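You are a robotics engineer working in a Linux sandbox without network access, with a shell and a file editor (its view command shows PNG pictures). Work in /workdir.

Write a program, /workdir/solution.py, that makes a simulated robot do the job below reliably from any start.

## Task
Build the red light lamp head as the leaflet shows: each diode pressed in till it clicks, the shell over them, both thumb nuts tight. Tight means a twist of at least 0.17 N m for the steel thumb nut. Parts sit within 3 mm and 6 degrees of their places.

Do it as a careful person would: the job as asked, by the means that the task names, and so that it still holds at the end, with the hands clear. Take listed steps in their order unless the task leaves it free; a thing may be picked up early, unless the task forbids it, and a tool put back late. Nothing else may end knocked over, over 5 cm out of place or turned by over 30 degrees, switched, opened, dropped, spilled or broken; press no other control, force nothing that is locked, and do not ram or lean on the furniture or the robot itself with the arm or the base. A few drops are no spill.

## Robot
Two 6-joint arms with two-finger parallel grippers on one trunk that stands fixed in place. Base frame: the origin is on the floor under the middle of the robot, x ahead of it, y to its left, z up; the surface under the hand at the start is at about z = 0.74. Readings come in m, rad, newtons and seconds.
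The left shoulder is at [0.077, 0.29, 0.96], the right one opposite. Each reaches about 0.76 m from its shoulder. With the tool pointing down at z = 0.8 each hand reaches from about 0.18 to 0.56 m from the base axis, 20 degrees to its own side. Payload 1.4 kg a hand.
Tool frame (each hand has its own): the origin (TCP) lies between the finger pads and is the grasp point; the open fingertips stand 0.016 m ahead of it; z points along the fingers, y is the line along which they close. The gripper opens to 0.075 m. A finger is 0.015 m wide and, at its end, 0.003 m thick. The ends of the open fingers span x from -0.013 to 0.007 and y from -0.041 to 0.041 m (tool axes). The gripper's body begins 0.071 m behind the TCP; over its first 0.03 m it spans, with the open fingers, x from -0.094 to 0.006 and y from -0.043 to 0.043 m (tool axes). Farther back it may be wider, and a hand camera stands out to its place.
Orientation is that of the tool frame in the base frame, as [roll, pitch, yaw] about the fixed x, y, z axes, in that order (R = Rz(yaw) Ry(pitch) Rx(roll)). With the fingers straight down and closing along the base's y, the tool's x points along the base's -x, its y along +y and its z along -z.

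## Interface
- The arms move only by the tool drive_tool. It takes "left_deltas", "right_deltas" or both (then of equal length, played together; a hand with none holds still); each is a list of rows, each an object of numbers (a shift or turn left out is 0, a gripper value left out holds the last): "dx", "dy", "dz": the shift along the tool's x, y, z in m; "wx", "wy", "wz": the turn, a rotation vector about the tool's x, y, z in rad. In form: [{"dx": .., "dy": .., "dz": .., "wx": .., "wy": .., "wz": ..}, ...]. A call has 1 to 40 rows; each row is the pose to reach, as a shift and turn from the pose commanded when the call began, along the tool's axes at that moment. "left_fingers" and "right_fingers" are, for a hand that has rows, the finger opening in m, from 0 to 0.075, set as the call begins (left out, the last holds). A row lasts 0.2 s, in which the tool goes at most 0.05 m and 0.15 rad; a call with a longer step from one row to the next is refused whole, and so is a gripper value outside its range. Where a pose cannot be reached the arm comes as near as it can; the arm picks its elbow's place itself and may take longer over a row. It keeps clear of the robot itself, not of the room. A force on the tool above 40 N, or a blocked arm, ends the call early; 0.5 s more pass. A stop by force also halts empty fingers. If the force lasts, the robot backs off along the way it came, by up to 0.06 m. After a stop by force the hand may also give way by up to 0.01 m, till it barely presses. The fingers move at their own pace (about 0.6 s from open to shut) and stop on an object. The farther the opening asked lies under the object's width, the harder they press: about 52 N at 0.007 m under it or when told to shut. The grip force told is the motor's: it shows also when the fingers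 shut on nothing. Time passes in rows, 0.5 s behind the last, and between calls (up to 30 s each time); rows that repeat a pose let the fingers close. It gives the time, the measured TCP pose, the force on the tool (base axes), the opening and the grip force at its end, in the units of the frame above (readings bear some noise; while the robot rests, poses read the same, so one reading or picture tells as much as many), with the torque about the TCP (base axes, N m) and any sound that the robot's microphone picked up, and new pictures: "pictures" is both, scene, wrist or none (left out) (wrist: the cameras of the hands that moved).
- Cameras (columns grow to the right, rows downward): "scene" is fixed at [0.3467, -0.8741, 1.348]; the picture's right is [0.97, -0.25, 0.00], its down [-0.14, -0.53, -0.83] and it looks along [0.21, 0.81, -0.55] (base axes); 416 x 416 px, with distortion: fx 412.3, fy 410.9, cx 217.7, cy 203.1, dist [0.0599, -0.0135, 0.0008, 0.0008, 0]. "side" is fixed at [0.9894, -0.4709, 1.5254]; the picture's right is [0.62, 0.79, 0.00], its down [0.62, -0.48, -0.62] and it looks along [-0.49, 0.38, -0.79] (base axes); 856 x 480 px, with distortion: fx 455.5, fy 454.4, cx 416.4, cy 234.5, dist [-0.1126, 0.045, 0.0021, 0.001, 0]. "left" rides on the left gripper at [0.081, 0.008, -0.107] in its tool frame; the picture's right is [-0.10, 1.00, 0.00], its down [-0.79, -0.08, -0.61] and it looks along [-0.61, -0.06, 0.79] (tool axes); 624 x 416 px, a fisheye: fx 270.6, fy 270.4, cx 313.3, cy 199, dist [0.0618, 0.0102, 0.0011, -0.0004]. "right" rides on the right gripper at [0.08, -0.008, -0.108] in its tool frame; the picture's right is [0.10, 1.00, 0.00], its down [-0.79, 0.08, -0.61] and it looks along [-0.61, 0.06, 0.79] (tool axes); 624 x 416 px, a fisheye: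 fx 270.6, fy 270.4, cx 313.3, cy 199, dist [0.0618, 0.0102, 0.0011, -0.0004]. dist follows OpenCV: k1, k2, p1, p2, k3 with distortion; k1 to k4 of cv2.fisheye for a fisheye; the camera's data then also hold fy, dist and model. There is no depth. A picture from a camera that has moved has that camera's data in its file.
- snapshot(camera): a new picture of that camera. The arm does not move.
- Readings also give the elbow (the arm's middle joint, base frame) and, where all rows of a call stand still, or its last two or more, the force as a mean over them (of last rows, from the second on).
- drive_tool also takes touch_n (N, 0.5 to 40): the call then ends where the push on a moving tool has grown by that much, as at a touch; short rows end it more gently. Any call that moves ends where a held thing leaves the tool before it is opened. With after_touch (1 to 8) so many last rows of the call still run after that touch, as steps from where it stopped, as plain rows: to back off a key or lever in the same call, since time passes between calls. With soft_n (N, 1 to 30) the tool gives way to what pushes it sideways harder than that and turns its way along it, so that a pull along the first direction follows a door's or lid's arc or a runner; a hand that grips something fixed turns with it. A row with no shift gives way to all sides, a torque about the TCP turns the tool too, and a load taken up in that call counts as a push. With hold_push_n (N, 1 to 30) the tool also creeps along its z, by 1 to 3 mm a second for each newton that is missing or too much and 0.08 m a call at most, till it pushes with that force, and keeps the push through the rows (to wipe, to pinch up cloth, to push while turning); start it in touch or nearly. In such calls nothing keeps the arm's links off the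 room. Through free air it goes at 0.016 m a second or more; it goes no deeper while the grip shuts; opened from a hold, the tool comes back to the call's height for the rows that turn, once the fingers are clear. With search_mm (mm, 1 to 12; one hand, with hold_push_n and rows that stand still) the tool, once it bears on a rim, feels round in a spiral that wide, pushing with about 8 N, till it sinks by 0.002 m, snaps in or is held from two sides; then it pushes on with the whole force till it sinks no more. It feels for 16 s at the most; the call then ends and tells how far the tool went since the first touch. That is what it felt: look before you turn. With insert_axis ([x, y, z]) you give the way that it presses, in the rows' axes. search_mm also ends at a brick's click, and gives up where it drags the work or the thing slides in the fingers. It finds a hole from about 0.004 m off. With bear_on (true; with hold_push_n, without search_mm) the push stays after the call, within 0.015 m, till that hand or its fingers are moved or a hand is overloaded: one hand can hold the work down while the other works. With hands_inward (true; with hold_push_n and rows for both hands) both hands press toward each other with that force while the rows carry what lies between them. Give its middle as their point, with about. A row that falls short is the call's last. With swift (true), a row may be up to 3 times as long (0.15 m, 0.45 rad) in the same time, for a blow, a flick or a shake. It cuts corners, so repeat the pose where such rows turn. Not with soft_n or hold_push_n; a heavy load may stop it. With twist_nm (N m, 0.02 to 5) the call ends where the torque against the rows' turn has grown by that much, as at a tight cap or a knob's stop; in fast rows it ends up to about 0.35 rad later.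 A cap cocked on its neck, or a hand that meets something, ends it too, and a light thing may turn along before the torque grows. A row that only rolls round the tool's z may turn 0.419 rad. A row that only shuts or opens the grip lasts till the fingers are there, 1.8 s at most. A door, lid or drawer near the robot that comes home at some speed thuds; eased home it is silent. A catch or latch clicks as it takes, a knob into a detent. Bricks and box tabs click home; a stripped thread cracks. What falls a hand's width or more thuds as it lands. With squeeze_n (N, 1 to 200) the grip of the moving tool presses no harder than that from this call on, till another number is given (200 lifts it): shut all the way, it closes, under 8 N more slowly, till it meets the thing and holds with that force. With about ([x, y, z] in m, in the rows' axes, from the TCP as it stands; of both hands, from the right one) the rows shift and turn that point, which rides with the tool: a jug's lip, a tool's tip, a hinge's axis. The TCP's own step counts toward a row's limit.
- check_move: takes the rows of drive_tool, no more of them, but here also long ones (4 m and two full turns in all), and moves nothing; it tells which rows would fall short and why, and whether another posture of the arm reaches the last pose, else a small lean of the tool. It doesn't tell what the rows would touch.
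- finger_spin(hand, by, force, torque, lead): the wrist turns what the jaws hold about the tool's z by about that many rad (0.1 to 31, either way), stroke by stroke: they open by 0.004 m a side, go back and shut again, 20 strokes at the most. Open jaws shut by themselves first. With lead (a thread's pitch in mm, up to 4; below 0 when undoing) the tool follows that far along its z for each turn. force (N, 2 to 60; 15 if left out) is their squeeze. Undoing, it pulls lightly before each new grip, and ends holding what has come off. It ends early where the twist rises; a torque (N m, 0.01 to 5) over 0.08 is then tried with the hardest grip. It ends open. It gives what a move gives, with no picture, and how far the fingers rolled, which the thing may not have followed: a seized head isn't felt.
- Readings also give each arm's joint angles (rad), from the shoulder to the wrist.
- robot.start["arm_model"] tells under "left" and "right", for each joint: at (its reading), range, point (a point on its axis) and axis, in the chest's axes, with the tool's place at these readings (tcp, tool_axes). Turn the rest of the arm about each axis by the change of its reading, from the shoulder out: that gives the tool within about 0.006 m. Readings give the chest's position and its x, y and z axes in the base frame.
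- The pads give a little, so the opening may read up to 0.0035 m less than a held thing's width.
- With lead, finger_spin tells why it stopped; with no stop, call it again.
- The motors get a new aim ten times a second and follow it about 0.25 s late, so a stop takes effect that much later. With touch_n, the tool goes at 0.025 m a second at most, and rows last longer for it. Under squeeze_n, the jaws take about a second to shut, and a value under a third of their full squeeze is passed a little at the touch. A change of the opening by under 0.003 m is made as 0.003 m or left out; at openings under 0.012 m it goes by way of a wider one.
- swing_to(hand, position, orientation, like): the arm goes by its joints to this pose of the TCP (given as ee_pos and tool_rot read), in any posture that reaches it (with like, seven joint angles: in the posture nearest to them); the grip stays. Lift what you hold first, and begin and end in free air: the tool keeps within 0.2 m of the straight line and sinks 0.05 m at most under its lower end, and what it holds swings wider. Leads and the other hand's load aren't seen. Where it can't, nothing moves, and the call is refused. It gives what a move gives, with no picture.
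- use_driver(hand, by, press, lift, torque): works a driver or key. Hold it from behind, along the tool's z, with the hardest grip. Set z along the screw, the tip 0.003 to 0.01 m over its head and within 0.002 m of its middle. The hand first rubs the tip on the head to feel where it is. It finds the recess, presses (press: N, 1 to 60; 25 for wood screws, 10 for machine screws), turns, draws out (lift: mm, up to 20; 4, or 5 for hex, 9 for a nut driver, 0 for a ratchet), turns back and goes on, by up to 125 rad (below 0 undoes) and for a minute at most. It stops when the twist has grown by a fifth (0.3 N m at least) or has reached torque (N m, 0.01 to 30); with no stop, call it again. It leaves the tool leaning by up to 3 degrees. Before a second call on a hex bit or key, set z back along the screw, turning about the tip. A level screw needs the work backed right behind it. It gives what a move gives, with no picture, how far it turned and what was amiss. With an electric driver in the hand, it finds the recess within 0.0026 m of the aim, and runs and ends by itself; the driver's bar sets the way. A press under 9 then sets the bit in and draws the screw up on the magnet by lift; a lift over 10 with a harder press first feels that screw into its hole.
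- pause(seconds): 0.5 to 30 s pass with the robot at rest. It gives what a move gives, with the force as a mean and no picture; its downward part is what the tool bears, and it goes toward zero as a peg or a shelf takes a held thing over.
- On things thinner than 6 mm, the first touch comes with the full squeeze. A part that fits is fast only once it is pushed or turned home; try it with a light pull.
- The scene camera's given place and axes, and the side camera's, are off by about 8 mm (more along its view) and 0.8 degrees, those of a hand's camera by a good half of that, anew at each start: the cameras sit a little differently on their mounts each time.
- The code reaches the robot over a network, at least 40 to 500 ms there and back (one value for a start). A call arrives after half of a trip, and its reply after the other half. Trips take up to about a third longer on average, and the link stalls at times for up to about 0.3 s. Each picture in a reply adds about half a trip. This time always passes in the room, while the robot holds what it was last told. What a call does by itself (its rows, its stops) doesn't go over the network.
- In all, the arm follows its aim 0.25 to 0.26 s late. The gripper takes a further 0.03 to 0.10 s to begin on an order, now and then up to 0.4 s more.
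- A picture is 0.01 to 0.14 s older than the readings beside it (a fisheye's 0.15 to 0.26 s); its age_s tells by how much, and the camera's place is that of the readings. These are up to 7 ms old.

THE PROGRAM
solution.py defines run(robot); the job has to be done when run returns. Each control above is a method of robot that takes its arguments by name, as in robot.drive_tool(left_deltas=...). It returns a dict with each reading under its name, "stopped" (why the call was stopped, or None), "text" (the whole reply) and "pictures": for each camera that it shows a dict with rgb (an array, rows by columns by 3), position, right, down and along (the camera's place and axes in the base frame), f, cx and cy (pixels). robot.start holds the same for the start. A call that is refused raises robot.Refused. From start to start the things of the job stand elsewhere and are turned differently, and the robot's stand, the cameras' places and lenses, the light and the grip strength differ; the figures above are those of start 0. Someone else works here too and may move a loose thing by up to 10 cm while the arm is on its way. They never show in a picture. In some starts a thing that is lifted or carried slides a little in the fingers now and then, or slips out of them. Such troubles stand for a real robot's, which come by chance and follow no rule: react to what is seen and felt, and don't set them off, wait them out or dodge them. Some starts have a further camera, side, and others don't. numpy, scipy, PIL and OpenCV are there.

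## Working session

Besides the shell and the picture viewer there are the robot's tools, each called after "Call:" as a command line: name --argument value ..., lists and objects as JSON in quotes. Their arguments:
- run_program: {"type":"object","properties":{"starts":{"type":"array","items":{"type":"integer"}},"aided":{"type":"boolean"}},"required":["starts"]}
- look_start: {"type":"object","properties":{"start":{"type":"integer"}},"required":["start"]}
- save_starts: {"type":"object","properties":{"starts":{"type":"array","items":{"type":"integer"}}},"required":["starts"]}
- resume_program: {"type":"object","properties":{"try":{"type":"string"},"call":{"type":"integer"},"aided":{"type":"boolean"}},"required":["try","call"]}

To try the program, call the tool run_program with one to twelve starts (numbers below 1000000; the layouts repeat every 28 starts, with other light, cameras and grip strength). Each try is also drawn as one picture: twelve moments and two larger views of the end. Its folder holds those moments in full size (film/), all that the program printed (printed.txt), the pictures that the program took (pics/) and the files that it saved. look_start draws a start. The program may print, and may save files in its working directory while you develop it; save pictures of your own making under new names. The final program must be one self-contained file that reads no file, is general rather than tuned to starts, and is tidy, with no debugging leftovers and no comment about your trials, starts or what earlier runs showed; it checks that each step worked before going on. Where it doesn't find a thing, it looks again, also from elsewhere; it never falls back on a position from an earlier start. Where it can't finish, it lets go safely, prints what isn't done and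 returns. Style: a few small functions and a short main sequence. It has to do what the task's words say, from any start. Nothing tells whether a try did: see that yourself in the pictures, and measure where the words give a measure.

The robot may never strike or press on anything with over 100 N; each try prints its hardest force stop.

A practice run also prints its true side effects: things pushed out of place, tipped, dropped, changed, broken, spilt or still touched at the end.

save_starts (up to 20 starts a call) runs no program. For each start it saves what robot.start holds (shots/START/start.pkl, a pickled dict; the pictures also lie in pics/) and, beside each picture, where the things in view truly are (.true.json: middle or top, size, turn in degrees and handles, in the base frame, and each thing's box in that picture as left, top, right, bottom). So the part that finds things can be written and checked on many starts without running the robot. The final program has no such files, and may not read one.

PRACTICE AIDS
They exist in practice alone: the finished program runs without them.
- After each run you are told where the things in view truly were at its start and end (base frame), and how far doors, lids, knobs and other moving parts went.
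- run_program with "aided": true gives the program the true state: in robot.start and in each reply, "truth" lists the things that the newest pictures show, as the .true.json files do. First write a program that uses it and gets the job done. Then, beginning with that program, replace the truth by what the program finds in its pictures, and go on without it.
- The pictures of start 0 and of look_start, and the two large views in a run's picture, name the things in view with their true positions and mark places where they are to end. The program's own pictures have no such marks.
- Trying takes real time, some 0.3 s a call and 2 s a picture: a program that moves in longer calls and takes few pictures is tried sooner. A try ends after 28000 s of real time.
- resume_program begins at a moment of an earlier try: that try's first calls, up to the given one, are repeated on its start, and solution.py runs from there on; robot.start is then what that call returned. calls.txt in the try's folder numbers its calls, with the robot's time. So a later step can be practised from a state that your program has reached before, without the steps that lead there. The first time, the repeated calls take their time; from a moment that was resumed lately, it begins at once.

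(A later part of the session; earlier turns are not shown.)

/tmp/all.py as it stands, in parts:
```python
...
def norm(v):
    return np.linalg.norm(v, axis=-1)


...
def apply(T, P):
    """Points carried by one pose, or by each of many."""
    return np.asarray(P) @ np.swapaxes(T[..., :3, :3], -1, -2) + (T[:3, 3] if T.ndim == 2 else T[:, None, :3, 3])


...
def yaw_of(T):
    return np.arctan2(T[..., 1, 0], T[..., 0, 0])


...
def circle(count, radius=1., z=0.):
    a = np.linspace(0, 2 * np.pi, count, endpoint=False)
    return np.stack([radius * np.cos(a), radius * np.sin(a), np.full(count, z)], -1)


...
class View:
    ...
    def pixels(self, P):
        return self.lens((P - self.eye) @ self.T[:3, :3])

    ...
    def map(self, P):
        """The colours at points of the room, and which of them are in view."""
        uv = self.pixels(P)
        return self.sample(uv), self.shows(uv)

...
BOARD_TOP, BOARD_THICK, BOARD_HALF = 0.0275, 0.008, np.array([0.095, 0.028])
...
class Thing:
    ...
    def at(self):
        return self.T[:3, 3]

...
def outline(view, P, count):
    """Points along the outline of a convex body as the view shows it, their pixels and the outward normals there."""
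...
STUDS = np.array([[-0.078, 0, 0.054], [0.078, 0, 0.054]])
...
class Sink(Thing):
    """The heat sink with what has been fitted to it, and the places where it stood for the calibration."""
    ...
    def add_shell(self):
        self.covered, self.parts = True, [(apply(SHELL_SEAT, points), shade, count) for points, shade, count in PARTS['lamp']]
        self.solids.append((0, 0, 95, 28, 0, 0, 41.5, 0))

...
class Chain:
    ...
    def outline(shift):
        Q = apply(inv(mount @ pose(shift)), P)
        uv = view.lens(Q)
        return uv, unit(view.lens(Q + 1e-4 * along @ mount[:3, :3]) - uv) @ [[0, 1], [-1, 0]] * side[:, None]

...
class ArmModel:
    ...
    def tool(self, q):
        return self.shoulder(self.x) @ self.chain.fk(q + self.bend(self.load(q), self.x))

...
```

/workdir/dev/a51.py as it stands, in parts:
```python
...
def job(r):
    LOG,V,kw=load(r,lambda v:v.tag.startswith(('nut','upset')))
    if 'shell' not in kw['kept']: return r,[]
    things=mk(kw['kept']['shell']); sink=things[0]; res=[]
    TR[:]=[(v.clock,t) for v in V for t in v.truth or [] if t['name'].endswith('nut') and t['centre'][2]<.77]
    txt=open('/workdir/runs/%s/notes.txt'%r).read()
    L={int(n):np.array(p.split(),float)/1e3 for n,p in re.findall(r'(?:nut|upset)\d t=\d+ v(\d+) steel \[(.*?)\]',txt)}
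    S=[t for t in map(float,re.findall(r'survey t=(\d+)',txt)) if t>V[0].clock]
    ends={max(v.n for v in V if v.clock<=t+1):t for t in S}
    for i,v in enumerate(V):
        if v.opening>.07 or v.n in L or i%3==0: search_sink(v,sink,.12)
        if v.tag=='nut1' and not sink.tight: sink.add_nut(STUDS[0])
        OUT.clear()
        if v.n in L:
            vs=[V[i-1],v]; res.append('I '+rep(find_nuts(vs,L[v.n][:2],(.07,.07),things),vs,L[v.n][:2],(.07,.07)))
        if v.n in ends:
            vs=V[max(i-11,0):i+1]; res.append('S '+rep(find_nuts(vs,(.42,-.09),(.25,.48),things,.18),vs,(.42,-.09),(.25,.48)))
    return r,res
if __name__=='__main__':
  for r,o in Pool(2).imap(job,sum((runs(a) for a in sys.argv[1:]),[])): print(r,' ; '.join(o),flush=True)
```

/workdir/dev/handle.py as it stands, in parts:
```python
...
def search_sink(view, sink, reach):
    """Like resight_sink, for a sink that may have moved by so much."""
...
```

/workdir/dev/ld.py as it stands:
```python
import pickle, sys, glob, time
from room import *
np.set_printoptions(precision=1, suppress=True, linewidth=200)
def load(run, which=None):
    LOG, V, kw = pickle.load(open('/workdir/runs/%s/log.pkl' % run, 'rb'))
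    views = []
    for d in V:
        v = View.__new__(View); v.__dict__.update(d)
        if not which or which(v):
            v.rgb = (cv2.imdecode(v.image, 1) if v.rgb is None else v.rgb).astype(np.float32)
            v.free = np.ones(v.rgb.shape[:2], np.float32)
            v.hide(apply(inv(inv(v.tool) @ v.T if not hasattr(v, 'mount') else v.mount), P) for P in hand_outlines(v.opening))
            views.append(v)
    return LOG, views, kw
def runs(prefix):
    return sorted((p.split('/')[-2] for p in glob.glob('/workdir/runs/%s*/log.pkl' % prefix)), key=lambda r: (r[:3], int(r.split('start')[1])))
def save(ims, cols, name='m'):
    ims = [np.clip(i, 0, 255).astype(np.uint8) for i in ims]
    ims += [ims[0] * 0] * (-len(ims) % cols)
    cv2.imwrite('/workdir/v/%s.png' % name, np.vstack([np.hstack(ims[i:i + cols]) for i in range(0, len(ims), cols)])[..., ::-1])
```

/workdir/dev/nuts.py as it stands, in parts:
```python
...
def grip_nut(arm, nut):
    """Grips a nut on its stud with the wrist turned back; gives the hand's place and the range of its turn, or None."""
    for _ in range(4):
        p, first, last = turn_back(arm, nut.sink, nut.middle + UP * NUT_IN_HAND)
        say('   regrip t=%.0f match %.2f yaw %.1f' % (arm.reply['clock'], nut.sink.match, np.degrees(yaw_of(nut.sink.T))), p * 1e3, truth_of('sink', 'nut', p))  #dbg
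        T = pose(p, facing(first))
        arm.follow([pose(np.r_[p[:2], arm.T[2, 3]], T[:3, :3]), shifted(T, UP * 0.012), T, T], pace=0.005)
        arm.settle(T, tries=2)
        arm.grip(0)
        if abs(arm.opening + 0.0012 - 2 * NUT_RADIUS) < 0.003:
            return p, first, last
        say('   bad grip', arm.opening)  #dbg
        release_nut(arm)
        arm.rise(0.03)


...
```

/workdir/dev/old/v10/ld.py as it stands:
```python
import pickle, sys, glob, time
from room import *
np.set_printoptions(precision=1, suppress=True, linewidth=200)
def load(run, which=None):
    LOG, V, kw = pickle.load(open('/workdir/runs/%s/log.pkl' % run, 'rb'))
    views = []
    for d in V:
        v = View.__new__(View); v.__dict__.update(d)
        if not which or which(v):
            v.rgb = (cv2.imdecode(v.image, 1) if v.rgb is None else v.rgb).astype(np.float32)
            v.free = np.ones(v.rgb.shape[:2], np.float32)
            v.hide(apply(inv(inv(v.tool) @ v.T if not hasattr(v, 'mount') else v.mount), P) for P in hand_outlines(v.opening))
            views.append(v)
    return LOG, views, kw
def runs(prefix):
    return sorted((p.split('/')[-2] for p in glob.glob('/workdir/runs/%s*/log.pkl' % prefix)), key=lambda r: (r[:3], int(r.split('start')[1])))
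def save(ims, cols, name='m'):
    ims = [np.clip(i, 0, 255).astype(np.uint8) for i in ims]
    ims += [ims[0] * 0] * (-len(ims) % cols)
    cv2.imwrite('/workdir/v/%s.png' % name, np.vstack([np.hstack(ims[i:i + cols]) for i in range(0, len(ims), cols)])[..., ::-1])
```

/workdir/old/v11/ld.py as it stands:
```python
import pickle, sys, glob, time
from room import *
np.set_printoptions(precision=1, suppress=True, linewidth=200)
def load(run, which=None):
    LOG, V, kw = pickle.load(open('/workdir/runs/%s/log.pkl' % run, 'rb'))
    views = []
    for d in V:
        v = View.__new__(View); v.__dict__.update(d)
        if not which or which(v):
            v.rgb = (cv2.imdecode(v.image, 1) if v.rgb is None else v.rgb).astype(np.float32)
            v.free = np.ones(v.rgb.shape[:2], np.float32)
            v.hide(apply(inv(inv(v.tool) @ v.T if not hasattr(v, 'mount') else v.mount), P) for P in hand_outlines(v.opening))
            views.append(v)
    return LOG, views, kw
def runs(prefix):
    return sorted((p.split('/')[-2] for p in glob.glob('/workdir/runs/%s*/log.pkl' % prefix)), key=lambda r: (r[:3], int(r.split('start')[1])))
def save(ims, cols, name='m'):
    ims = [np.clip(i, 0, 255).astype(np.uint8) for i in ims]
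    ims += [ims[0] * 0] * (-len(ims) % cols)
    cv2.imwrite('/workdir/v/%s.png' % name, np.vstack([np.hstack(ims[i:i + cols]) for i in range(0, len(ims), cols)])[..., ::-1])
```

```bash
cd /workdir/dev && cat partsv.py && grep -n "def push" -A14 arm.py && cd ../runs && grep -n "dropped" 04[024]_*/notes.txt | awk -F'[][]' '{split($2,a," "); if (a[3]>4 || a[1]<-3) print $1, $2}'
```

```text
from diodev import *

# ---------------------------------------------------------------- the trays, the shell and the nuts in pictures

SHELL_HALF, NUT_HALF, NUT_NECK, NUT_RADIUS, FLOOR = 0.007, 0.007, -0.0025, 0.0123, 0.004
STUDS = np.array([[-0.078, 0, 0.054], [0.078, 0, 0.054]])
SEATS, SHELL_SEAT = SOCKETS + UP * 0.0055, pose(UP * (BOARD_TOP + SHELL_HALF))
HOLDER = np.array([(x, y, 13) for x in (-69, -23, 23, 69) for y in (-23, 23)]) * MM


def grey(rgb):
    return rgb[..., 2] - 0.75 * rgb[..., 0]


def bright(rgb):
    return rgb.mean(-1)


def dark(rgb):
    return -rgb.mean(-1)


def holes(middles, radius):
    return [(middle + circle(16, radius), dark, 10) for middle in middles]


def top_edge(kind, shade, count=80):
    return Thing(kind, None).corners()[24:48], shade, count


SHELL_EDGES = [top_edge('shell', bright, 40), (Thing('shell', None).corners(), bright, 40)]
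PARTS = {'tray': [top_edge('tray', bright)] + holes(HOLDER, 0.004),
         'dish': [top_edge('dish', lambda rgb: 2 * grey(rgb))],
         'shell': [top_edge('shell', bright)] + holes(SOCKETS * [1, 1, 0] + UP * SHELL_HALF, 0.0092) + holes(STUDS * [1, 1, 0] + UP * SHELL_HALF, 0.0034),
         'lamp': SHELL_EDGES + [(np.r_[circle(16, 0.0092, SHELL_HALF), HEAD[24:] - UP * MM] + [x, y, 0], dark, 16) for x, y, _ in SOCKETS],
         'nut': [(circle(16, 0.0027, NUT_HALF), dark, 16)],
         'collar': [(circle(24, 0.008, NUT_HALF), norm, 16)]}


class Sink(Thing):
    """The heat sink with what has been fitted to it, and the places where it stood for the calibration."""

    def __init__(self):
        super().__init__('sink', on_table(*TABLE_MIDDLE))
        board = np.stack(grid(*np.outer(BOARD_HALF, [-1, 1]), [BOARD_TOP, BOARD_TOP - BOARD_THICK]), -1)
        self.parts = [(board, lambda rgb: rgb[..., 1] - rgb[..., 0], 60)]
        self.filled, self.covered, self.tight, self.places = [], False, 0, []

    def add_diode(self, socket, colour):
        self.filled.append(socket)
        self.parts.append((HEAD + SEATS[socket], SHADES[colour], 14))
        self.solids.append((*SEATS[socket, :2] / MM, 8, 8, 8, 0, 45.5, 0))

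    def add_shell(self):
        self.covered, self.parts = True, [(apply(SHELL_SEAT, points), shade, count) for points, shade, count in PARTS['lamp']]
        self.solids.append((0, 0, 95, 28, 0, 0, 41.5, 0))

    def add_nut(self, stud):
        self.tight += 1
        self.solids.append((*stud[:2] / MM, 12.3, 12.3, 12.3, 0, 55.5, 0))


def find_tray(views, kind, around):
    """The grey tray of the diodes or the blue one of the shell, in a list that is empty if it does not show."""
    patch = lambda rgb: np.clip(grey(rgb) / (rgb[..., 0] + 20) * 8 + 0.2, 0, 1)
    score, T = find_rectangle(views, patch, np.array(SOLIDS[kind][0][2:4]) * MM, 0.01, around, (0.15, 0.17))
    match, T, _ = fit_outline(views, PARTS[kind], T, ON_TABLE, (6, 4, 3, 2))
    say(kind, '%.2f %.2f' % (score, match), T[:2, 3] * 1e3)  #dbg
    return [Thing(kind, T)] * int(score > 0.4 and match > 0.25)


def white(rgb):
    return np.clip((rgb.min(-1) / (np.percentile(rgb.min(-1), 98.5) + 1) - 0.6) * 5, 0, 1)


def fit_shell(views, T, parts='shell'):
    match, T, _ = fit_outline(views, PARTS[parts], T, LEVEL, (6, 4, 3))
    return fit_outline(views, PARTS[parts], T, FREE, (4, 3, 2, 1.5))[:2]


def find_shell(views):
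    """The loose shell, in a list that is empty if it does not show."""
    found = []
    for z in (FLOOR + SHELL_HALF, 0.05):
        T = find_rectangle(views, white, BOARD_HALF, z + SHELL_HALF, (0.42, -0.22), (0.2, 0.3))[1]
        found.append(fit_shell(views, shifted(T, UP * z)))
    match, T = max(found, key=lambda f: f[0])
    say('shell %.2f' % match, T[:3, 3] * 1e3, T[:3, 2] * 57)  #dbg
    return [Thing('shell', T)] * int(match > 0.45)


def light(rgb):
    return cv2.GaussianBlur(np.log(bright(rgb) + 15), (0, 0), 1)


def dots(rgb):
    """High where a picture with a pixel to the mm shows a nut's dark hole in an even face."""
    ring = cv2.circle(np.zeros((15, 15), np.uint8), (7, 7), 7, 1)
    return cv2.dilate(np.clip(cv2.erode(light(rgb), ring) - light(rgb), 0, 0.6), disc(1))


def glints(rgb):
    """High on the fine bright lines that the knurl of a tipped nut shows."""
    return cv2.morphologyEx(np.log(rgb[..., 2] + 15), cv2.MORPH_TOPHAT, disc(2))


def near_map(views, P, feature, blur):
    """A feature of the pictures on a level grid of points, as the mean over the views that show each from near above."""
    total, count = 0, 0
    for view in views:
        rgb, seen = view.map(P)
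        weight = cv2.erode(seen.astype(np.float32), disc(8)) * np.clip((0.38 - norm(P - view.eye)) / 0.1, 0, 1) * (unit(view.eye - P)[..., 2] > 0.5)
        total, count = total + feature(rgb) * weight, count + weight
    return cv2.GaussianBlur(total / (count + 0.2), (0, 0), blur)


def fit_flat_nut(views, p, floor):
    """How well and where a nut shows lying on one of its faces near a point; it is upside down if its collar shows."""
    T = fit_outline(views, PARTS['nut'], pose(p), UPRIGHT, (3, 2))[1]
    match, T, slides = fit_outline(views, PARTS['nut'], pose([*T[:2, 3], floor + NUT_HALF]), SLIDING, (2, 1.5, 1))
    with_collar = fit_outline(views, PARTS['nut'] + PARTS['collar'], T, FIXED, (1.2, 1), slides)[0]
    say('nut %.2f collar %.2f' % (match, with_collar - match / 2), T[:3, 3] * 1e3)  #dbg
    return match, T @ pose(R=rot([np.pi * (with_collar - match / 2 > 0.15), 0, 0]))


def fit_tipped_nut(views, p, floor):
    """How well and where a nut shows standing or leaning on its rim near a point, by its knurl and its holes."""
    x, y, heading, tilt = grid(*np.add.outer(p[:2], np.arange(-6, 6.1, 1.5) * MM), rad(np.arange(0, 360, 7.5)), rad([90, 46]))
    T = pose(np.stack([x, y, floor + np.sin(tilt) * NUT_RADIUS - np.cos(tilt) * NUT_NECK], -1), turn(heading) @ rot(np.outer(tilt, [0, 1, 0])))
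    arc, knurl, hole = circle(24, NUT_RADIUS)[7:18], 0, 0
    for view in views:
        lines, lit = cv2.GaussianBlur(np.minimum(glints(view.rgb), 0.4), (0, 0), 1), light(view.rgb)
        at = lambda P, image: view.sample(view.pixels(apply(T, P)), image)
        toward = np.einsum('nij,ni->nj', T[:, :3, :3], unit(view.eye - T[:, :3, 3]))
        for z, weight in ((-5, -1 / 4), (-1, 1 / 3), (2.25, 1 / 3), (5.5, 1 / 3), (9.5, -1 / 4)):
            knurl += weight * np.mean(at(arc + UP * z * MM, lines) * np.clip(toward @ unit(arc).T, 0, 1), 1) / len(views)
        for z in (NUT_HALF, -NUT_HALF):
            darker = at(circle(8, 0.0055, z), lit).min(1) - at(circle(4, MM, z), lit).mean(1)
            hole += np.clip(darker, 0, 0.6) * np.clip(4 * np.sign(z) * toward[:, 2], 0, 1) / len(views)
    k = np.argmax(knurl + 0.15 * hole)
    say('tipped nut %.3f %.2f' % (knurl[k], hole[k]), T[k, :3, 3] * 1e3, T[k, :3, 2] * 10, len(views))  #dbg
    return min(knurl[k] / (0.07 if hole[k] > 0.08 else 0.14), 0.7), T[k]


def find_nuts(views, around, reach, things, least=0.45):
    """The loose nuts that match at least so well; once their turn has come, also those that have fallen onto their rim."""
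    planes = [plane(on_table(*around), z, reach, MM) for z in (2 * NUT_HALF, 2 * NUT_HALF + FLOOR)]
    scores, sink = [near_map(views, P, dots, 1) for P in planes], of_kind(things, 'sink')[0]
    spots = [(planes[np.argmax(scores, 0)[k]][k] - UP * NUT_HALF, fit_flat_nut) for k in peaks(np.max(scores, 0), 0.25, 20)]
    if sink.covered:
        spots += [(planes[1][k], fit_tipped_nut) for k in peaks(near_map(views, planes[1], glints, 5), 0.045, 20)]
    found, nuts = [], []
    for p, fit in spots:
        ray = lambda view: p + np.outer(np.arange(-0.03, 0.1, 0.003), unit(view.eye - p))
        showing = [view for view in views if view.map(p + circle(4, 0.006, NUT_HALF))[1].all() and norm(view.eye - p) < 0.4
                   and sink.distance(ray(view)).min() > 0.008]
        free = all(t.distance(p[None]) > 0.009 for t in of_kind(things, 'shell', 'tray'))
        if showing and free and BEAM_X + 0.015 < p[0] < LEAFLET_X - 0.015:
            in_dish = any((abs(apply(inv(t.T), p)[:2]) < np.array(SOLIDS['dish'][0][2:4]) * MM).all() for t in of_kind(things, 'dish'))
            found.append(fit(showing, p, TABLE + FLOOR * in_dish))
    for match, T in sorted(found, key=lambda f: -f[0]):
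        if match > least and all(norm(T[:2, 3] - nut.at[:2]) > 0.019 for nut in nuts):
            nuts.append(Thing('nut', T, 'steel', match))
    return nuts
52:    def push(self, force, **options):
53-        """Presses downward, and keeps pressing."""
54-        return self.drive([self.aim] * 7, hold_push_n=force, **options)
55-
56-    def rise(self, height, **options):
57-        return self.drive([shifted(self.aim, UP * height)] * 2, pace=0.008, **options)
58-
59-    def catch_up(self):
60-        """In free air, draws what is known of the commanded pose toward the readings; tells whether it was far off."""
61-        lag = untwist(inv(self.aim) @ self.read)
62-        far = norm(lag[:3]) > 0.006 or norm(lag[3:]) > 0.02
63-        self.aim = self.aim @ twist(lag * (1 if far else 0.25))
64-        return far
65-
66-    def gaps(self, poses, points, enough=0.03, without=()):
040_start102/notes.txt:151:   dropped  -4.4  0.1 -1.2
040_start104/notes.txt:216:   dropped  -0.4  0.9  6.8
040_start104/notes.txt:226:   dropped  -1.4  0.4  7.3
040_start108/notes.txt:228:   dropped  -4.6  0.4 -1.6
042_start111/notes.txt:166:   dropped  0.1 0.7 7.4
042_start111/notes.txt:176:   dropped   0.8 -0.6  7. 
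042_start111/notes.txt:195:   dropped  -0.4  0.5  7.1
042_start112/notes.txt:242:   dropped  0.3 0.6 6. 
042_start114/notes.txt:217:   dropped  0.2 0.8 7.8
042_start114/notes.txt:227:   dropped   1.8 -1.3  7.8
042_start114/notes.txt:238:   dropped   1.3 -1.   7.9
042_start116/notes.txt:230:   dropped  -0.7  0.2  5.9
042_start116/notes.txt:240:   dropped  -0.4  0.2  6.7
042_start116/notes.txt:250:   dropped  -4.9  0.  -1. 
042_start117/notes.txt:171:   dropped  -3.1  0.5 -0.9
044_start123/notes.txt:170:   dropped  -3.1  0.9  0. 
044_start127/notes.txt:268:   dropped  -0.4  1.5  7.1
044_start127/notes.txt:278:   dropped  0.8 0.3 7.6
044_start127/notes.txt:288:   dropped   1.6 -0.   7.1
044_start127/notes.txt:299:   dropped  -5.4  2.8 -0.2
044_start131/notes.txt:196:   dropped  -3.9  1.1  0.7
```

```bash
cd /workdir/dev && cat > a62.py <<'EOF'
from ld import *
import builtins; builtins.say=lambda *a:None
from handle import *
import re
np.set_printoptions(precision=1)
def mk(kept):
    sink=Sink(); sink.T=np.array(kept['sink']); sink.filled=list(range(8)); sink.add_shell()
    return sink
def hovers(r):
    LOG,V,kw=load(r,lambda v:v.tag.startswith('nut'))
    if 'shell' not in kw['kept']: return
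    sink=mk(kw['kept']['shell'])
    txt=open('/workdir/runs/%s/notes.txt'%r).read()
    drops=[np.array(p.split(),float) for p in re.findall(r'dropped \[(.*?)\]',txt)]
    k=0
    for v in V:
        S=search_sink(v,sink,.12) if (v.opening>.07 or norm(v.tool[:2,3]-sink.at[:2])<.12) else None
        if S is not None and .021<v.opening<.0255 and k<len(drops):
            yield v,S,sink,drops[k],STUDS[int(v.tag[-1])]
            k+=1
if __name__=='__main__':
    ims=[]
    for r in sys.argv[1:]:
        for v,S,sink,d,stud in hovers(r):
            Z=5; c=v.pixels(apply(S,stud)[None])[0]+[0,-10]; o=c-[60,50]
            im=cv2.warpAffine(v.rgb,np.array([[Z,0,-o[0]*Z],[0,Z,-o[1]*Z]]),(120*Z,100*Z),flags=cv2.INTER_CUBIC)
            def dr(P,col):
                for u in (v.pixels(P)-o)*Z: cv2.circle(im,tuple(map(int,u)),1,col,-1)
            for P,_,n in sink.parts: dr(outline(v,apply(S,P),3*n)[0],(0,255,0))
            dr(apply(S,stud+circle(20,.0025)),(255,255,0)); dr(apply(S,stud*[1,1,0]+circle(20,.0034,BOARD_TOP+.014)),(255,255,0))
            for z in (-.007,.0025): dr(apply(v.tool,circle(40,.0123,.012+z)),(0,255,255))
            cv2.putText(im,'%s v%d %s h%.0f'%(r[-3:],v.n,d,np.degrees(yaw_of(v.tool))),(4,16),0,.6,(255,255,0),1)
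            print(r,v.n,d,'yaw %.1f'%np.degrees(yaw_of(S)),S[:3,3]*1e3,sink.match)
            ims.append(im)
    save(ims[:6],3)
EOF
python3 a62.py 044_start127 042_start114
```

```text
044_start127 212 [-0.5  0.7 -2.7] yaw 80.4 [281.2 -42.1 739.8] 0.6611486272861224
044_start127 231 [-0.4  1.5  7.1] yaw 81.0 [283.9 -41.7 739.3] 0.7777576656051032
044_start127 236 [0.8 0.3 7.6] yaw 81.1 [283.2 -41.3 739.2] 0.7963978049229026
044_start127 241 [ 1.6 -0.   7.1] yaw 81.0 [283.8 -41.9 739.2] 0.7922603361416438
044_start127 246 [-5.4  2.8 -0.2] yaw 80.9 [284.  -41.7 738.9] 0.7928977636457472
042_start114 136 [-1.4 -1.4 -0.7] yaw 59.7 [303.4 -21.1 739.9] 0.6955035008983834
042_start114 156 [0.2 0.8 7.8] yaw 60.2 [305.5 -19.4 738.9] 0.7000756716969919
042_start114 161 [ 1.8 -1.3  7.8] yaw 60.0 [305.6 -19.5 739. ] 0.6841795768009863
042_start114 166 [ 1.3 -1.   7.9] yaw 60.1 [305.8 -19.9 738.9] 0.6857413236833872
042_start114 171 [ 1.  -0.6 -3.5] yaw 60.1 [305.7 -19.6 738.8] 0.6785620758323132
```

View /workdir/v/m.png

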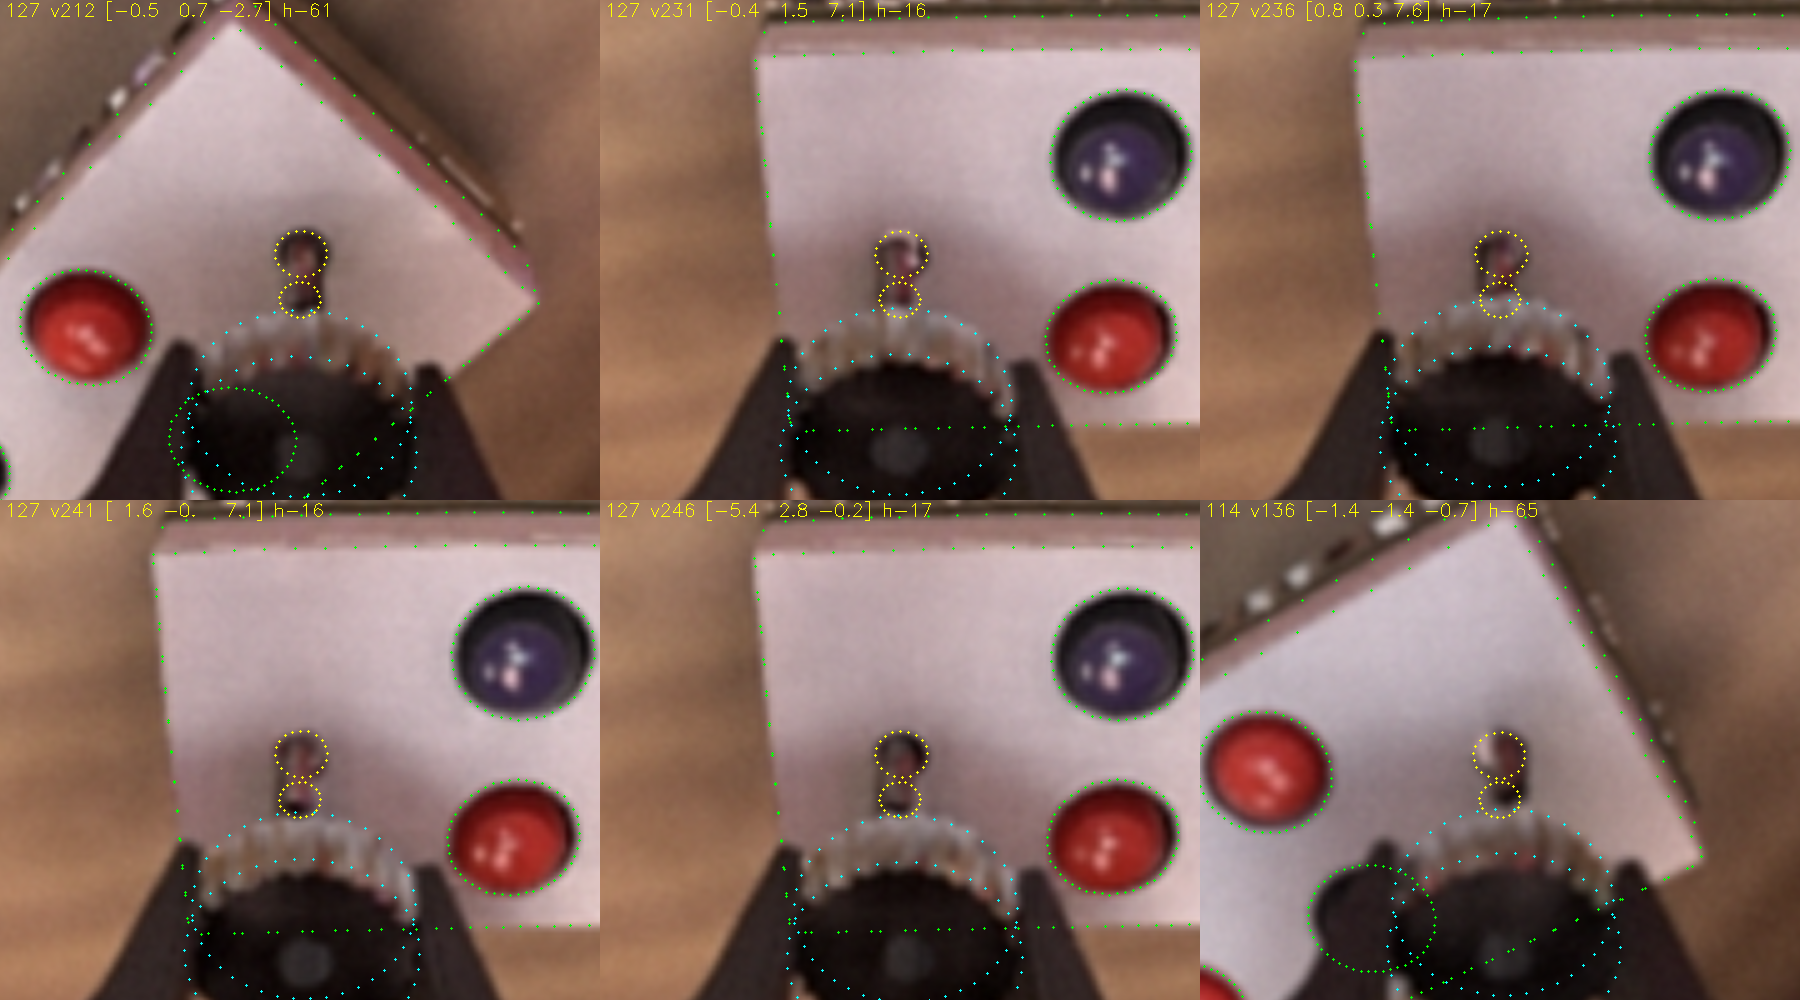

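```bash
cd /workdir/dev && ls x*.py && cat main.py && cat arm.py && cat diodes.py
```

```text
x1.py
x2.py
x3.py
x4.py
x5.py
x6.py
x7.py
x8.py
xlog.py
xs0.py
from nuts import *

# ---------------------------------------------------------------- the job

def withdraw(arm):
    """Lowers whatever the hand still holds till it rests, lets go, and takes the hand clear."""
    if holds(arm):
        arm.move(shifted(arm.T, UP * (TABLE + TIP - arm.T[2, 3])), pace=0.004, touch_n=3)
        let_go(arm, arm.held.width + 0.016)
    if not arm.parked:
        arm.rise(0.03)
        arm.park()


def run(robot):
    np.random.seed(0)
    sink = Sink()
    things = [sink]
    left, right = Arm(robot, 'left', things), Arm(robot, 'right', things)
    left.other, right.other = right, left
    try:
        prepare(robot, left, right, sink)
        fit_diodes(left, right, sink)
        keep(left, right, sink, 'diodes')  #dbg
        fit_the_shell(left, right, sink)
        keep(left, right, sink, 'shell')  #dbg
        fit_nuts(left, right, sink)
    except (Stuck, robot.Refused, np.linalg.LinAlgError, cv2.error) as reason:
        print('Not done: %s. Still to fit: %d diodes, %d shell, %d nuts.' % (reason, len(SOCKETS) - len(sink.filled), not sink.covered, len(STUDS) - sink.tight))
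    finally:  #dbg
        dump(S=sink.T, models=(left.model.x, right.model.x), kept=KEPT)  #dbg
    withdraw(left)
    withdraw(right)
from model import *

# ---------------------------------------------------------------- moving and looking

class Arm:
    """One arm, moved and read in true poses, among the known things."""

    def __init__(self, robot, side, things):
        self.robot, self.side, self.things, self.model = robot, side, things, ArmModel(robot.start, side)
        self.chain, self.other, self.parked, self.held, self.clicks = self.model.chain, None, False, None, 0
        self.q = self.chain.solve(read_pose(robot.start, side))[0]
        self.note(robot.start)
        self.aim = self.read

    def note(self, reply):
        self.reply, self.read = reply, read_pose(reply, self.side)
        motors = self.chain.solve(self.read)[0]
        self.q = np.clip(self.q, motors - self.model.PLAY, motors + self.model.PLAY)
        self.opening, self.clicks = reply[self.side + '_opening'], self.clicks + ('snap' in reply['text'])
        self.torque = reply[self.side + '_moment'][2]
        self.force, self.moment = np.array(reply[self.side + '_ft_force']), np.array(reply[self.side + '_moment'])  #dbg
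        trace(self, reply)  #dbg
        return reply

    @property
    def T(self):
        return self.model.tool(self.q)

    def drive(self, aims, fingers=None, pace=0.04, **options):
        """Sends poses in the motors' own terms, with further rows between those that lie far apart."""
        if fingers is not None:
            options[self.side + '_fingers'] = float(np.clip(fingers, 0, OPEN))
        way = []
        for start, goal in zip([self.aim] + aims, aims):
            step = untwist(inv(start) @ goal)
            n = int(max(norm(step[:3]) / pace, norm(step[3:]) / 0.135)) + 1
            way += [start @ twist(step * k / n) for k in range(1, n + 1)]
        for rows in (way[k:k + 40] for k in range(0, len(way), 40)):
            options[self.side + '_deltas'] = [dict(zip(('dx', 'dy', 'dz', 'wx', 'wy', 'wz'), untwist(inv(self.aim) @ T).tolist())) for T in rows]
            reply, self.aim = self.note(self.robot.drive_tool(**options)), rows[-1]
            if reply['stopped'] or 'hold_push_n' in options:
                self.aim = self.read
                break
        return reply

    def follow(self, poses, **options):
        return self.drive([self.chain.fk(self.model.joints(T)) for T in poses], **options)

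    def move(self, T, pace=0.015, **options):
        return self.follow([T, T], pace=pace, **options)

    def push(self, force, **options):
        """Presses downward, and keeps pressing."""
        return self.drive([self.aim] * 7, hold_push_n=force, **options)

    def rise(self, height, **options):
        return self.drive([shifted(self.aim, UP * height)] * 2, pace=0.008, **options)

    def catch_up(self):
        """In free air, draws what is known of the commanded pose toward the readings; tells whether it was far off."""
        lag = untwist(inv(self.aim) @ self.read)
        far = norm(lag[:3]) > 0.006 or norm(lag[3:]) > 0.02
        self.aim = self.aim @ twist(lag * (1 if far else 0.25))
        return far

    def gaps(self, poses, points, enough=0.03, without=()):
        """The clearance of points of the hand, and of the wrist's motor, at each of the poses."""
        things = [t for t in self.things if t not in without]
        return np.minimum(clearance(things, poses, points, enough), clearance(things, self.chain.hub(poses), HOUSING, enough))

    def arch(self, goal):
        """Poses on the way by the joints to a goal, with the shoulder or the elbow lifted enough to pass the things."""
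        start, points, s = self.chain.solve(self.aim)[0], hand_points(self.opening), np.linspace(0, 1, 25)
        points = np.r_[points, apply(self.held.grasp, self.held.corners(8))] if self.held else points
        true = lambda q: self.model.tool(np.clip(q, *self.chain.range.T))
        ways = []
        for lift, joint in [(0, 1), *((lift, joint) for lift in (0.05, 0.1, 0.17, 0.27, 0.4) for joint in (1, 2))]:
            way = start + np.outer(s, goal - start) - np.outer(abs(np.sin(np.pi * s)) ** 0.7, np.eye(6)[joint] * lift)
            gaps = self.gaps(np.array([true(q) for q in way]), points)
            spare = (gaps - np.minimum(0.024, np.minimum(gaps[0] + 0.08 * s, gaps[-1] + 0.08 * (1 - s)))).min()
            ways.append((-spare, len(ways), way))
            if spare > -0.002:
                break
        if min(ways)[0] > 0.008: say('   tight way', min(ways)[:2])  #dbg
        return np.clip(min(ways)[2], *self.chain.range.T)

    def travel(self, T, **options):
        """Goes to a pose in free air, with the other arm out of the way."""
        self.other.park()
        self.parked = False
        self.swing(T, **options)

    def park(self):
        if not self.parked:
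            self.swing(pose([0.22, 0.43 * self.chain.sign, 0.95], facing(0)))
            self.parked = True

    def swing(self, T, **options):
        """Goes to a pose in an arch, and once more if the arm ends elsewhere."""
        self.catch_up()
        for _ in range(2):
            way = self.arch(self.model.joints(T))
            poses = [self.chain.fk(q) for q in way]
            steps = np.array([untwist(inv(a) @ b) for a, b in zip(poses, poses[1:])])
            rows = np.r_[0, np.cumsum(np.maximum(norm(steps[:, :3]) / 0.03, norm(steps[:, 3:]) / 0.12) + 0.01)]
            at = np.r_[np.linspace(0, rows[-1], int(rows[-1]) + 2)[1:], rows[-1]]
            self.drive([self.chain.fk(q) for q in np.transpose([np.interp(at, rows, q) for q in way.T])], **options)
            if self.reply['stopped']:
                self.rise(0.05)
            elif not self.catch_up():
                break
            say('   travel missed', (self.T[:3, 3] - T[:3, 3]) * 1e3, T[:3, 3] * 1e3, np.degrees(way[-1]))  #dbg

    def settle(self, T, within=0.0007, tries=5):
        """Works off what the joints' friction leaves of the way to T."""
        for _ in range(tries):
            miss = T[:3, 3] - self.T[:3, 3]
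            if norm(miss) < within:
                break
            self.drive([shifted(self.aim, 0.5 * np.clip(miss, -0.004, 0.004))])

    def grip(self, opening, **options):
        return self.drive([self.aim] * 3, opening, **options)

    def look(self):
        reply = self.robot.snapshot(camera=self.side)
        view = View(reply['pictures'][self.side])
        view.q, view.T = self.q, self.T @ self.model.mount()
        view.hide(apply(inv(self.model.mount()), P) for P in hand_outlines(self.opening))
        trace_view(view, reply, self)  #dbg
        return view

    def outward(self, P):
        """The heading from the shoulder to points."""
        return np.arctan2(P[..., 1] - self.chain.base[1], P[..., 0] - self.chain.base[0])

    def rate(self, poses, points, wanted, without=()):
        """A cost of each pose, for nearness to the joints' limits and for less than the wanted clearance."""
        room, cost = self.model.room(poses), np.full(len(poses), np.inf)
        reached = room > 0.03
        gaps = self.gaps(poses[reached], points, wanted, without)
        cost[reached] = np.where(gaps > wanted / 8, 4 * (1 - gaps / wanted) ** 2, np.inf)
        return cost + 4 * np.maximum(0.25 - room, 0) + 9 * self.model.doubt(poses)

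    def choose(self, poses, cost, further):
        """The index of the pose that costs least, or None; further rates some of them, given by their indices."""
        cost = cost + 0.12 * abs(self.chain.solve(poses)[0] - self.q).max(-1) + np.random.uniform(0, 0.1, len(poses))
        order = np.argsort(np.where(self.model.room(poses) > 0.03, cost, np.inf))
        best = np.inf, -1
        for some in (order[k:k + 300] for k in range(0, len(order), 300)):
            if cost[some[0]] >= best[0]:
                break
            best = min(best, *zip(cost[some] + further(some), some))
        self.cost = best[0]  #dbg
        return best[1] if np.isfinite(best[0]) else None

    def look_at(self, points, earlier=(), near=0.15):
        """A picture that adds as much as may be to what the earlier ones show of the points, from about so near."""
        points, count = np.reshape(points, (-1, 3)), 2500
        heading, tilt, x, z = np.random.uniform([-np.pi, -0.5, -0.5, 0.85], [np.pi, 0.75, -0.1, 1.6], (count, 4)).T
        R, eye = facing(heading, tilt), self.model.mount()[:3, 3]
        sight = eye + unit(np.stack([x - 0.15, 0 * x, 1 + 0 * x], -1)) * (z * near)[:, None]
        poses = pose(points[np.random.randint(len(points), size=count)] - np.einsum('nij,nj->ni', R, sight), R)
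        cameras, lens = poses @ self.model.mount(), self.model.lens
        lens.hide(apply(inv(self.model.mount()), P) for P in hand_outlines(OPEN + 0.002) + hand_outlines(OPEN - 0.025))
        away = cameras[:, None, :3, 3] - points
        gain = lens.shows(lens.lens(apply(inv(cameras), points))) * worth(away, near)
        for view in earlier:
            alike = np.clip(np.sum(unit(away) * unit(view.eye - points), -1), 0.5, 1)
            gain *= 1 - view.shows(view.pixels(points)) * np.sqrt(worth(view.eye - points, near)) * 0.95 * alike
        cost = 4 - 4 * gain.sum(1) / (gain.sum(1).max() + 1e-9) + 12 * self.model.doubt(poses)
        k = self.choose(poses, cost, lambda k: self.rate(poses[k], hand_points(OPEN), 0.03))
        if k is None:
            raise Stuck('the hand finds no place to look from')
        self.travel(poses[k], fingers=OPEN)
        return self.look()

    def survey(self, points, count, near):
        views = []
        for _ in range(count):
            views.append(self.look_at(points, views, near))
        return views


def worth(away, near):
    """How good a look at a point is from a camera that lies so far away from it."""
    return np.minimum(near / norm(away), 1) ** 1.5 * np.clip((unit(away)[..., 2] - 0.4) * 4, 0, 1)
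from small import *

# ---------------------------------------------------------------- step 3: the diodes

# The leaflet's pattern: the sockets of each colour, in the order in which they are filled.
PATTERN = {'red': (0, 3, 4, 7), 'black': (1, 2, 5, 6)}


def work_heading(arm, sink, socket):
    """The heading in which the upright hand best reaches a socket between the seated diodes."""
    turns = rad(np.arange(0, 360, 15))
    poses = pose(apply(sink.T, SEATS[socket]) + UP * 0.015, facing(yaw_of(sink.T) + turns))
    cost = 0.5 * abs(np.cos(turns)) + 4 * np.maximum(0.6 - arm.model.room(poses), 0)
    k = arm.choose(poses, cost, lambda k: arm.rate(poses[k], BODY, 0.02) + arm.rate(poses[k], finger_points(0.024), 0.003, of_kind(arm.things, 'diode')))
    if k is None:
        raise Stuck('the hand cannot reach a socket where the heat sink stands')
    return yaw_of(sink.T) + turns[k]


def press_home(arm, sink, socket, colour):
    """Presses with the shut fingertips on a diode that has not clicked, if it shows in its socket; tells whether it is home."""
    views, clicks = arm.survey(apply(sink.T, SEATS[socket]) + circle(5, 0.012), 2, 0.15), arm.clicks
    search_sink(views[-1], sink, 0.12)
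    seat = apply(sink.T, SEATS[socket])
    match, T = fit_diode(views, seat + UP * HEAD_MIDDLE, colour, True)
    say('   no click: match %.2f' % match, (T[:3, 3] - seat) * 1e3, T[:3, 2] * 57, truth_of('sink', 'diode', seat))  #dbg
    if match < 0.45 or norm(T[:2, 3] - seat[:2]) > 0.004 or T[2, 2] < 0.9:
        return False
    arm.grip(0)
    for _ in range(3):
        home = hover(arm, sink, SEATS[socket] + UP * HALF_LENGTH, work_heading(arm, sink, socket))
        if home is None:
            refind_sink(arm, sink)
            arm.grip(0)
            continue
        arm.push(30)
        above = arm.T[2, 3] - home[2, 3]
        say('   poked', (arm.T - home)[:3, 3] * 1e3, 'F', arm.force)  #dbg
        arm.push(1.5)
        arm.rise(0.03)
        if arm.clicks > clicks or above < 0:
            return True
    raise Stuck('a %s diode did not click' % colour)


def press_in(arm, sink, socket):
    """Presses the upright diode in the hand into a socket; tells whether it went in."""
    colour, clicks = arm.held.colour, arm.clicks
    home = hover(arm, sink, SEATS[socket], work_heading(arm, sink, socket))
    if home is None:
        return False
    arm.push(28, search_mm=4)
    say('   pressed', (arm.T - home)[:3, 3] * 1e3, 'F', arm.force)  #dbg
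    on_rim = arm.T[2, 3] - home[2, 3] > 0.004
    if arm.clicks == clicks:
        arm.push(30)
        say('   pressed again', (arm.T - home)[:3, 3] * 1e3, 'F', arm.force)  #dbg
    arm.push(1.5)
    if arm.clicks == clicks and on_rim:
        arm.rise(0.03)
        return False
    let_go(arm, 0.024)
    return arm.clicks > clicks or press_home(arm, sink, socket, colour)


def fit_diodes(left, right, sink):
    for colour, sockets in PATTERN.items():
        for socket in sockets:
            TAG[0] = 'd%d' % socket  #dbg
            fit_part(left, right, sink, 'diode', colour, lambda arm: press_in(arm, sink, socket))
            sink.add_diode(socket, colour)
            say('DONE', socket, 'real %.0f' % (time.time() - T0))  #dbg
```

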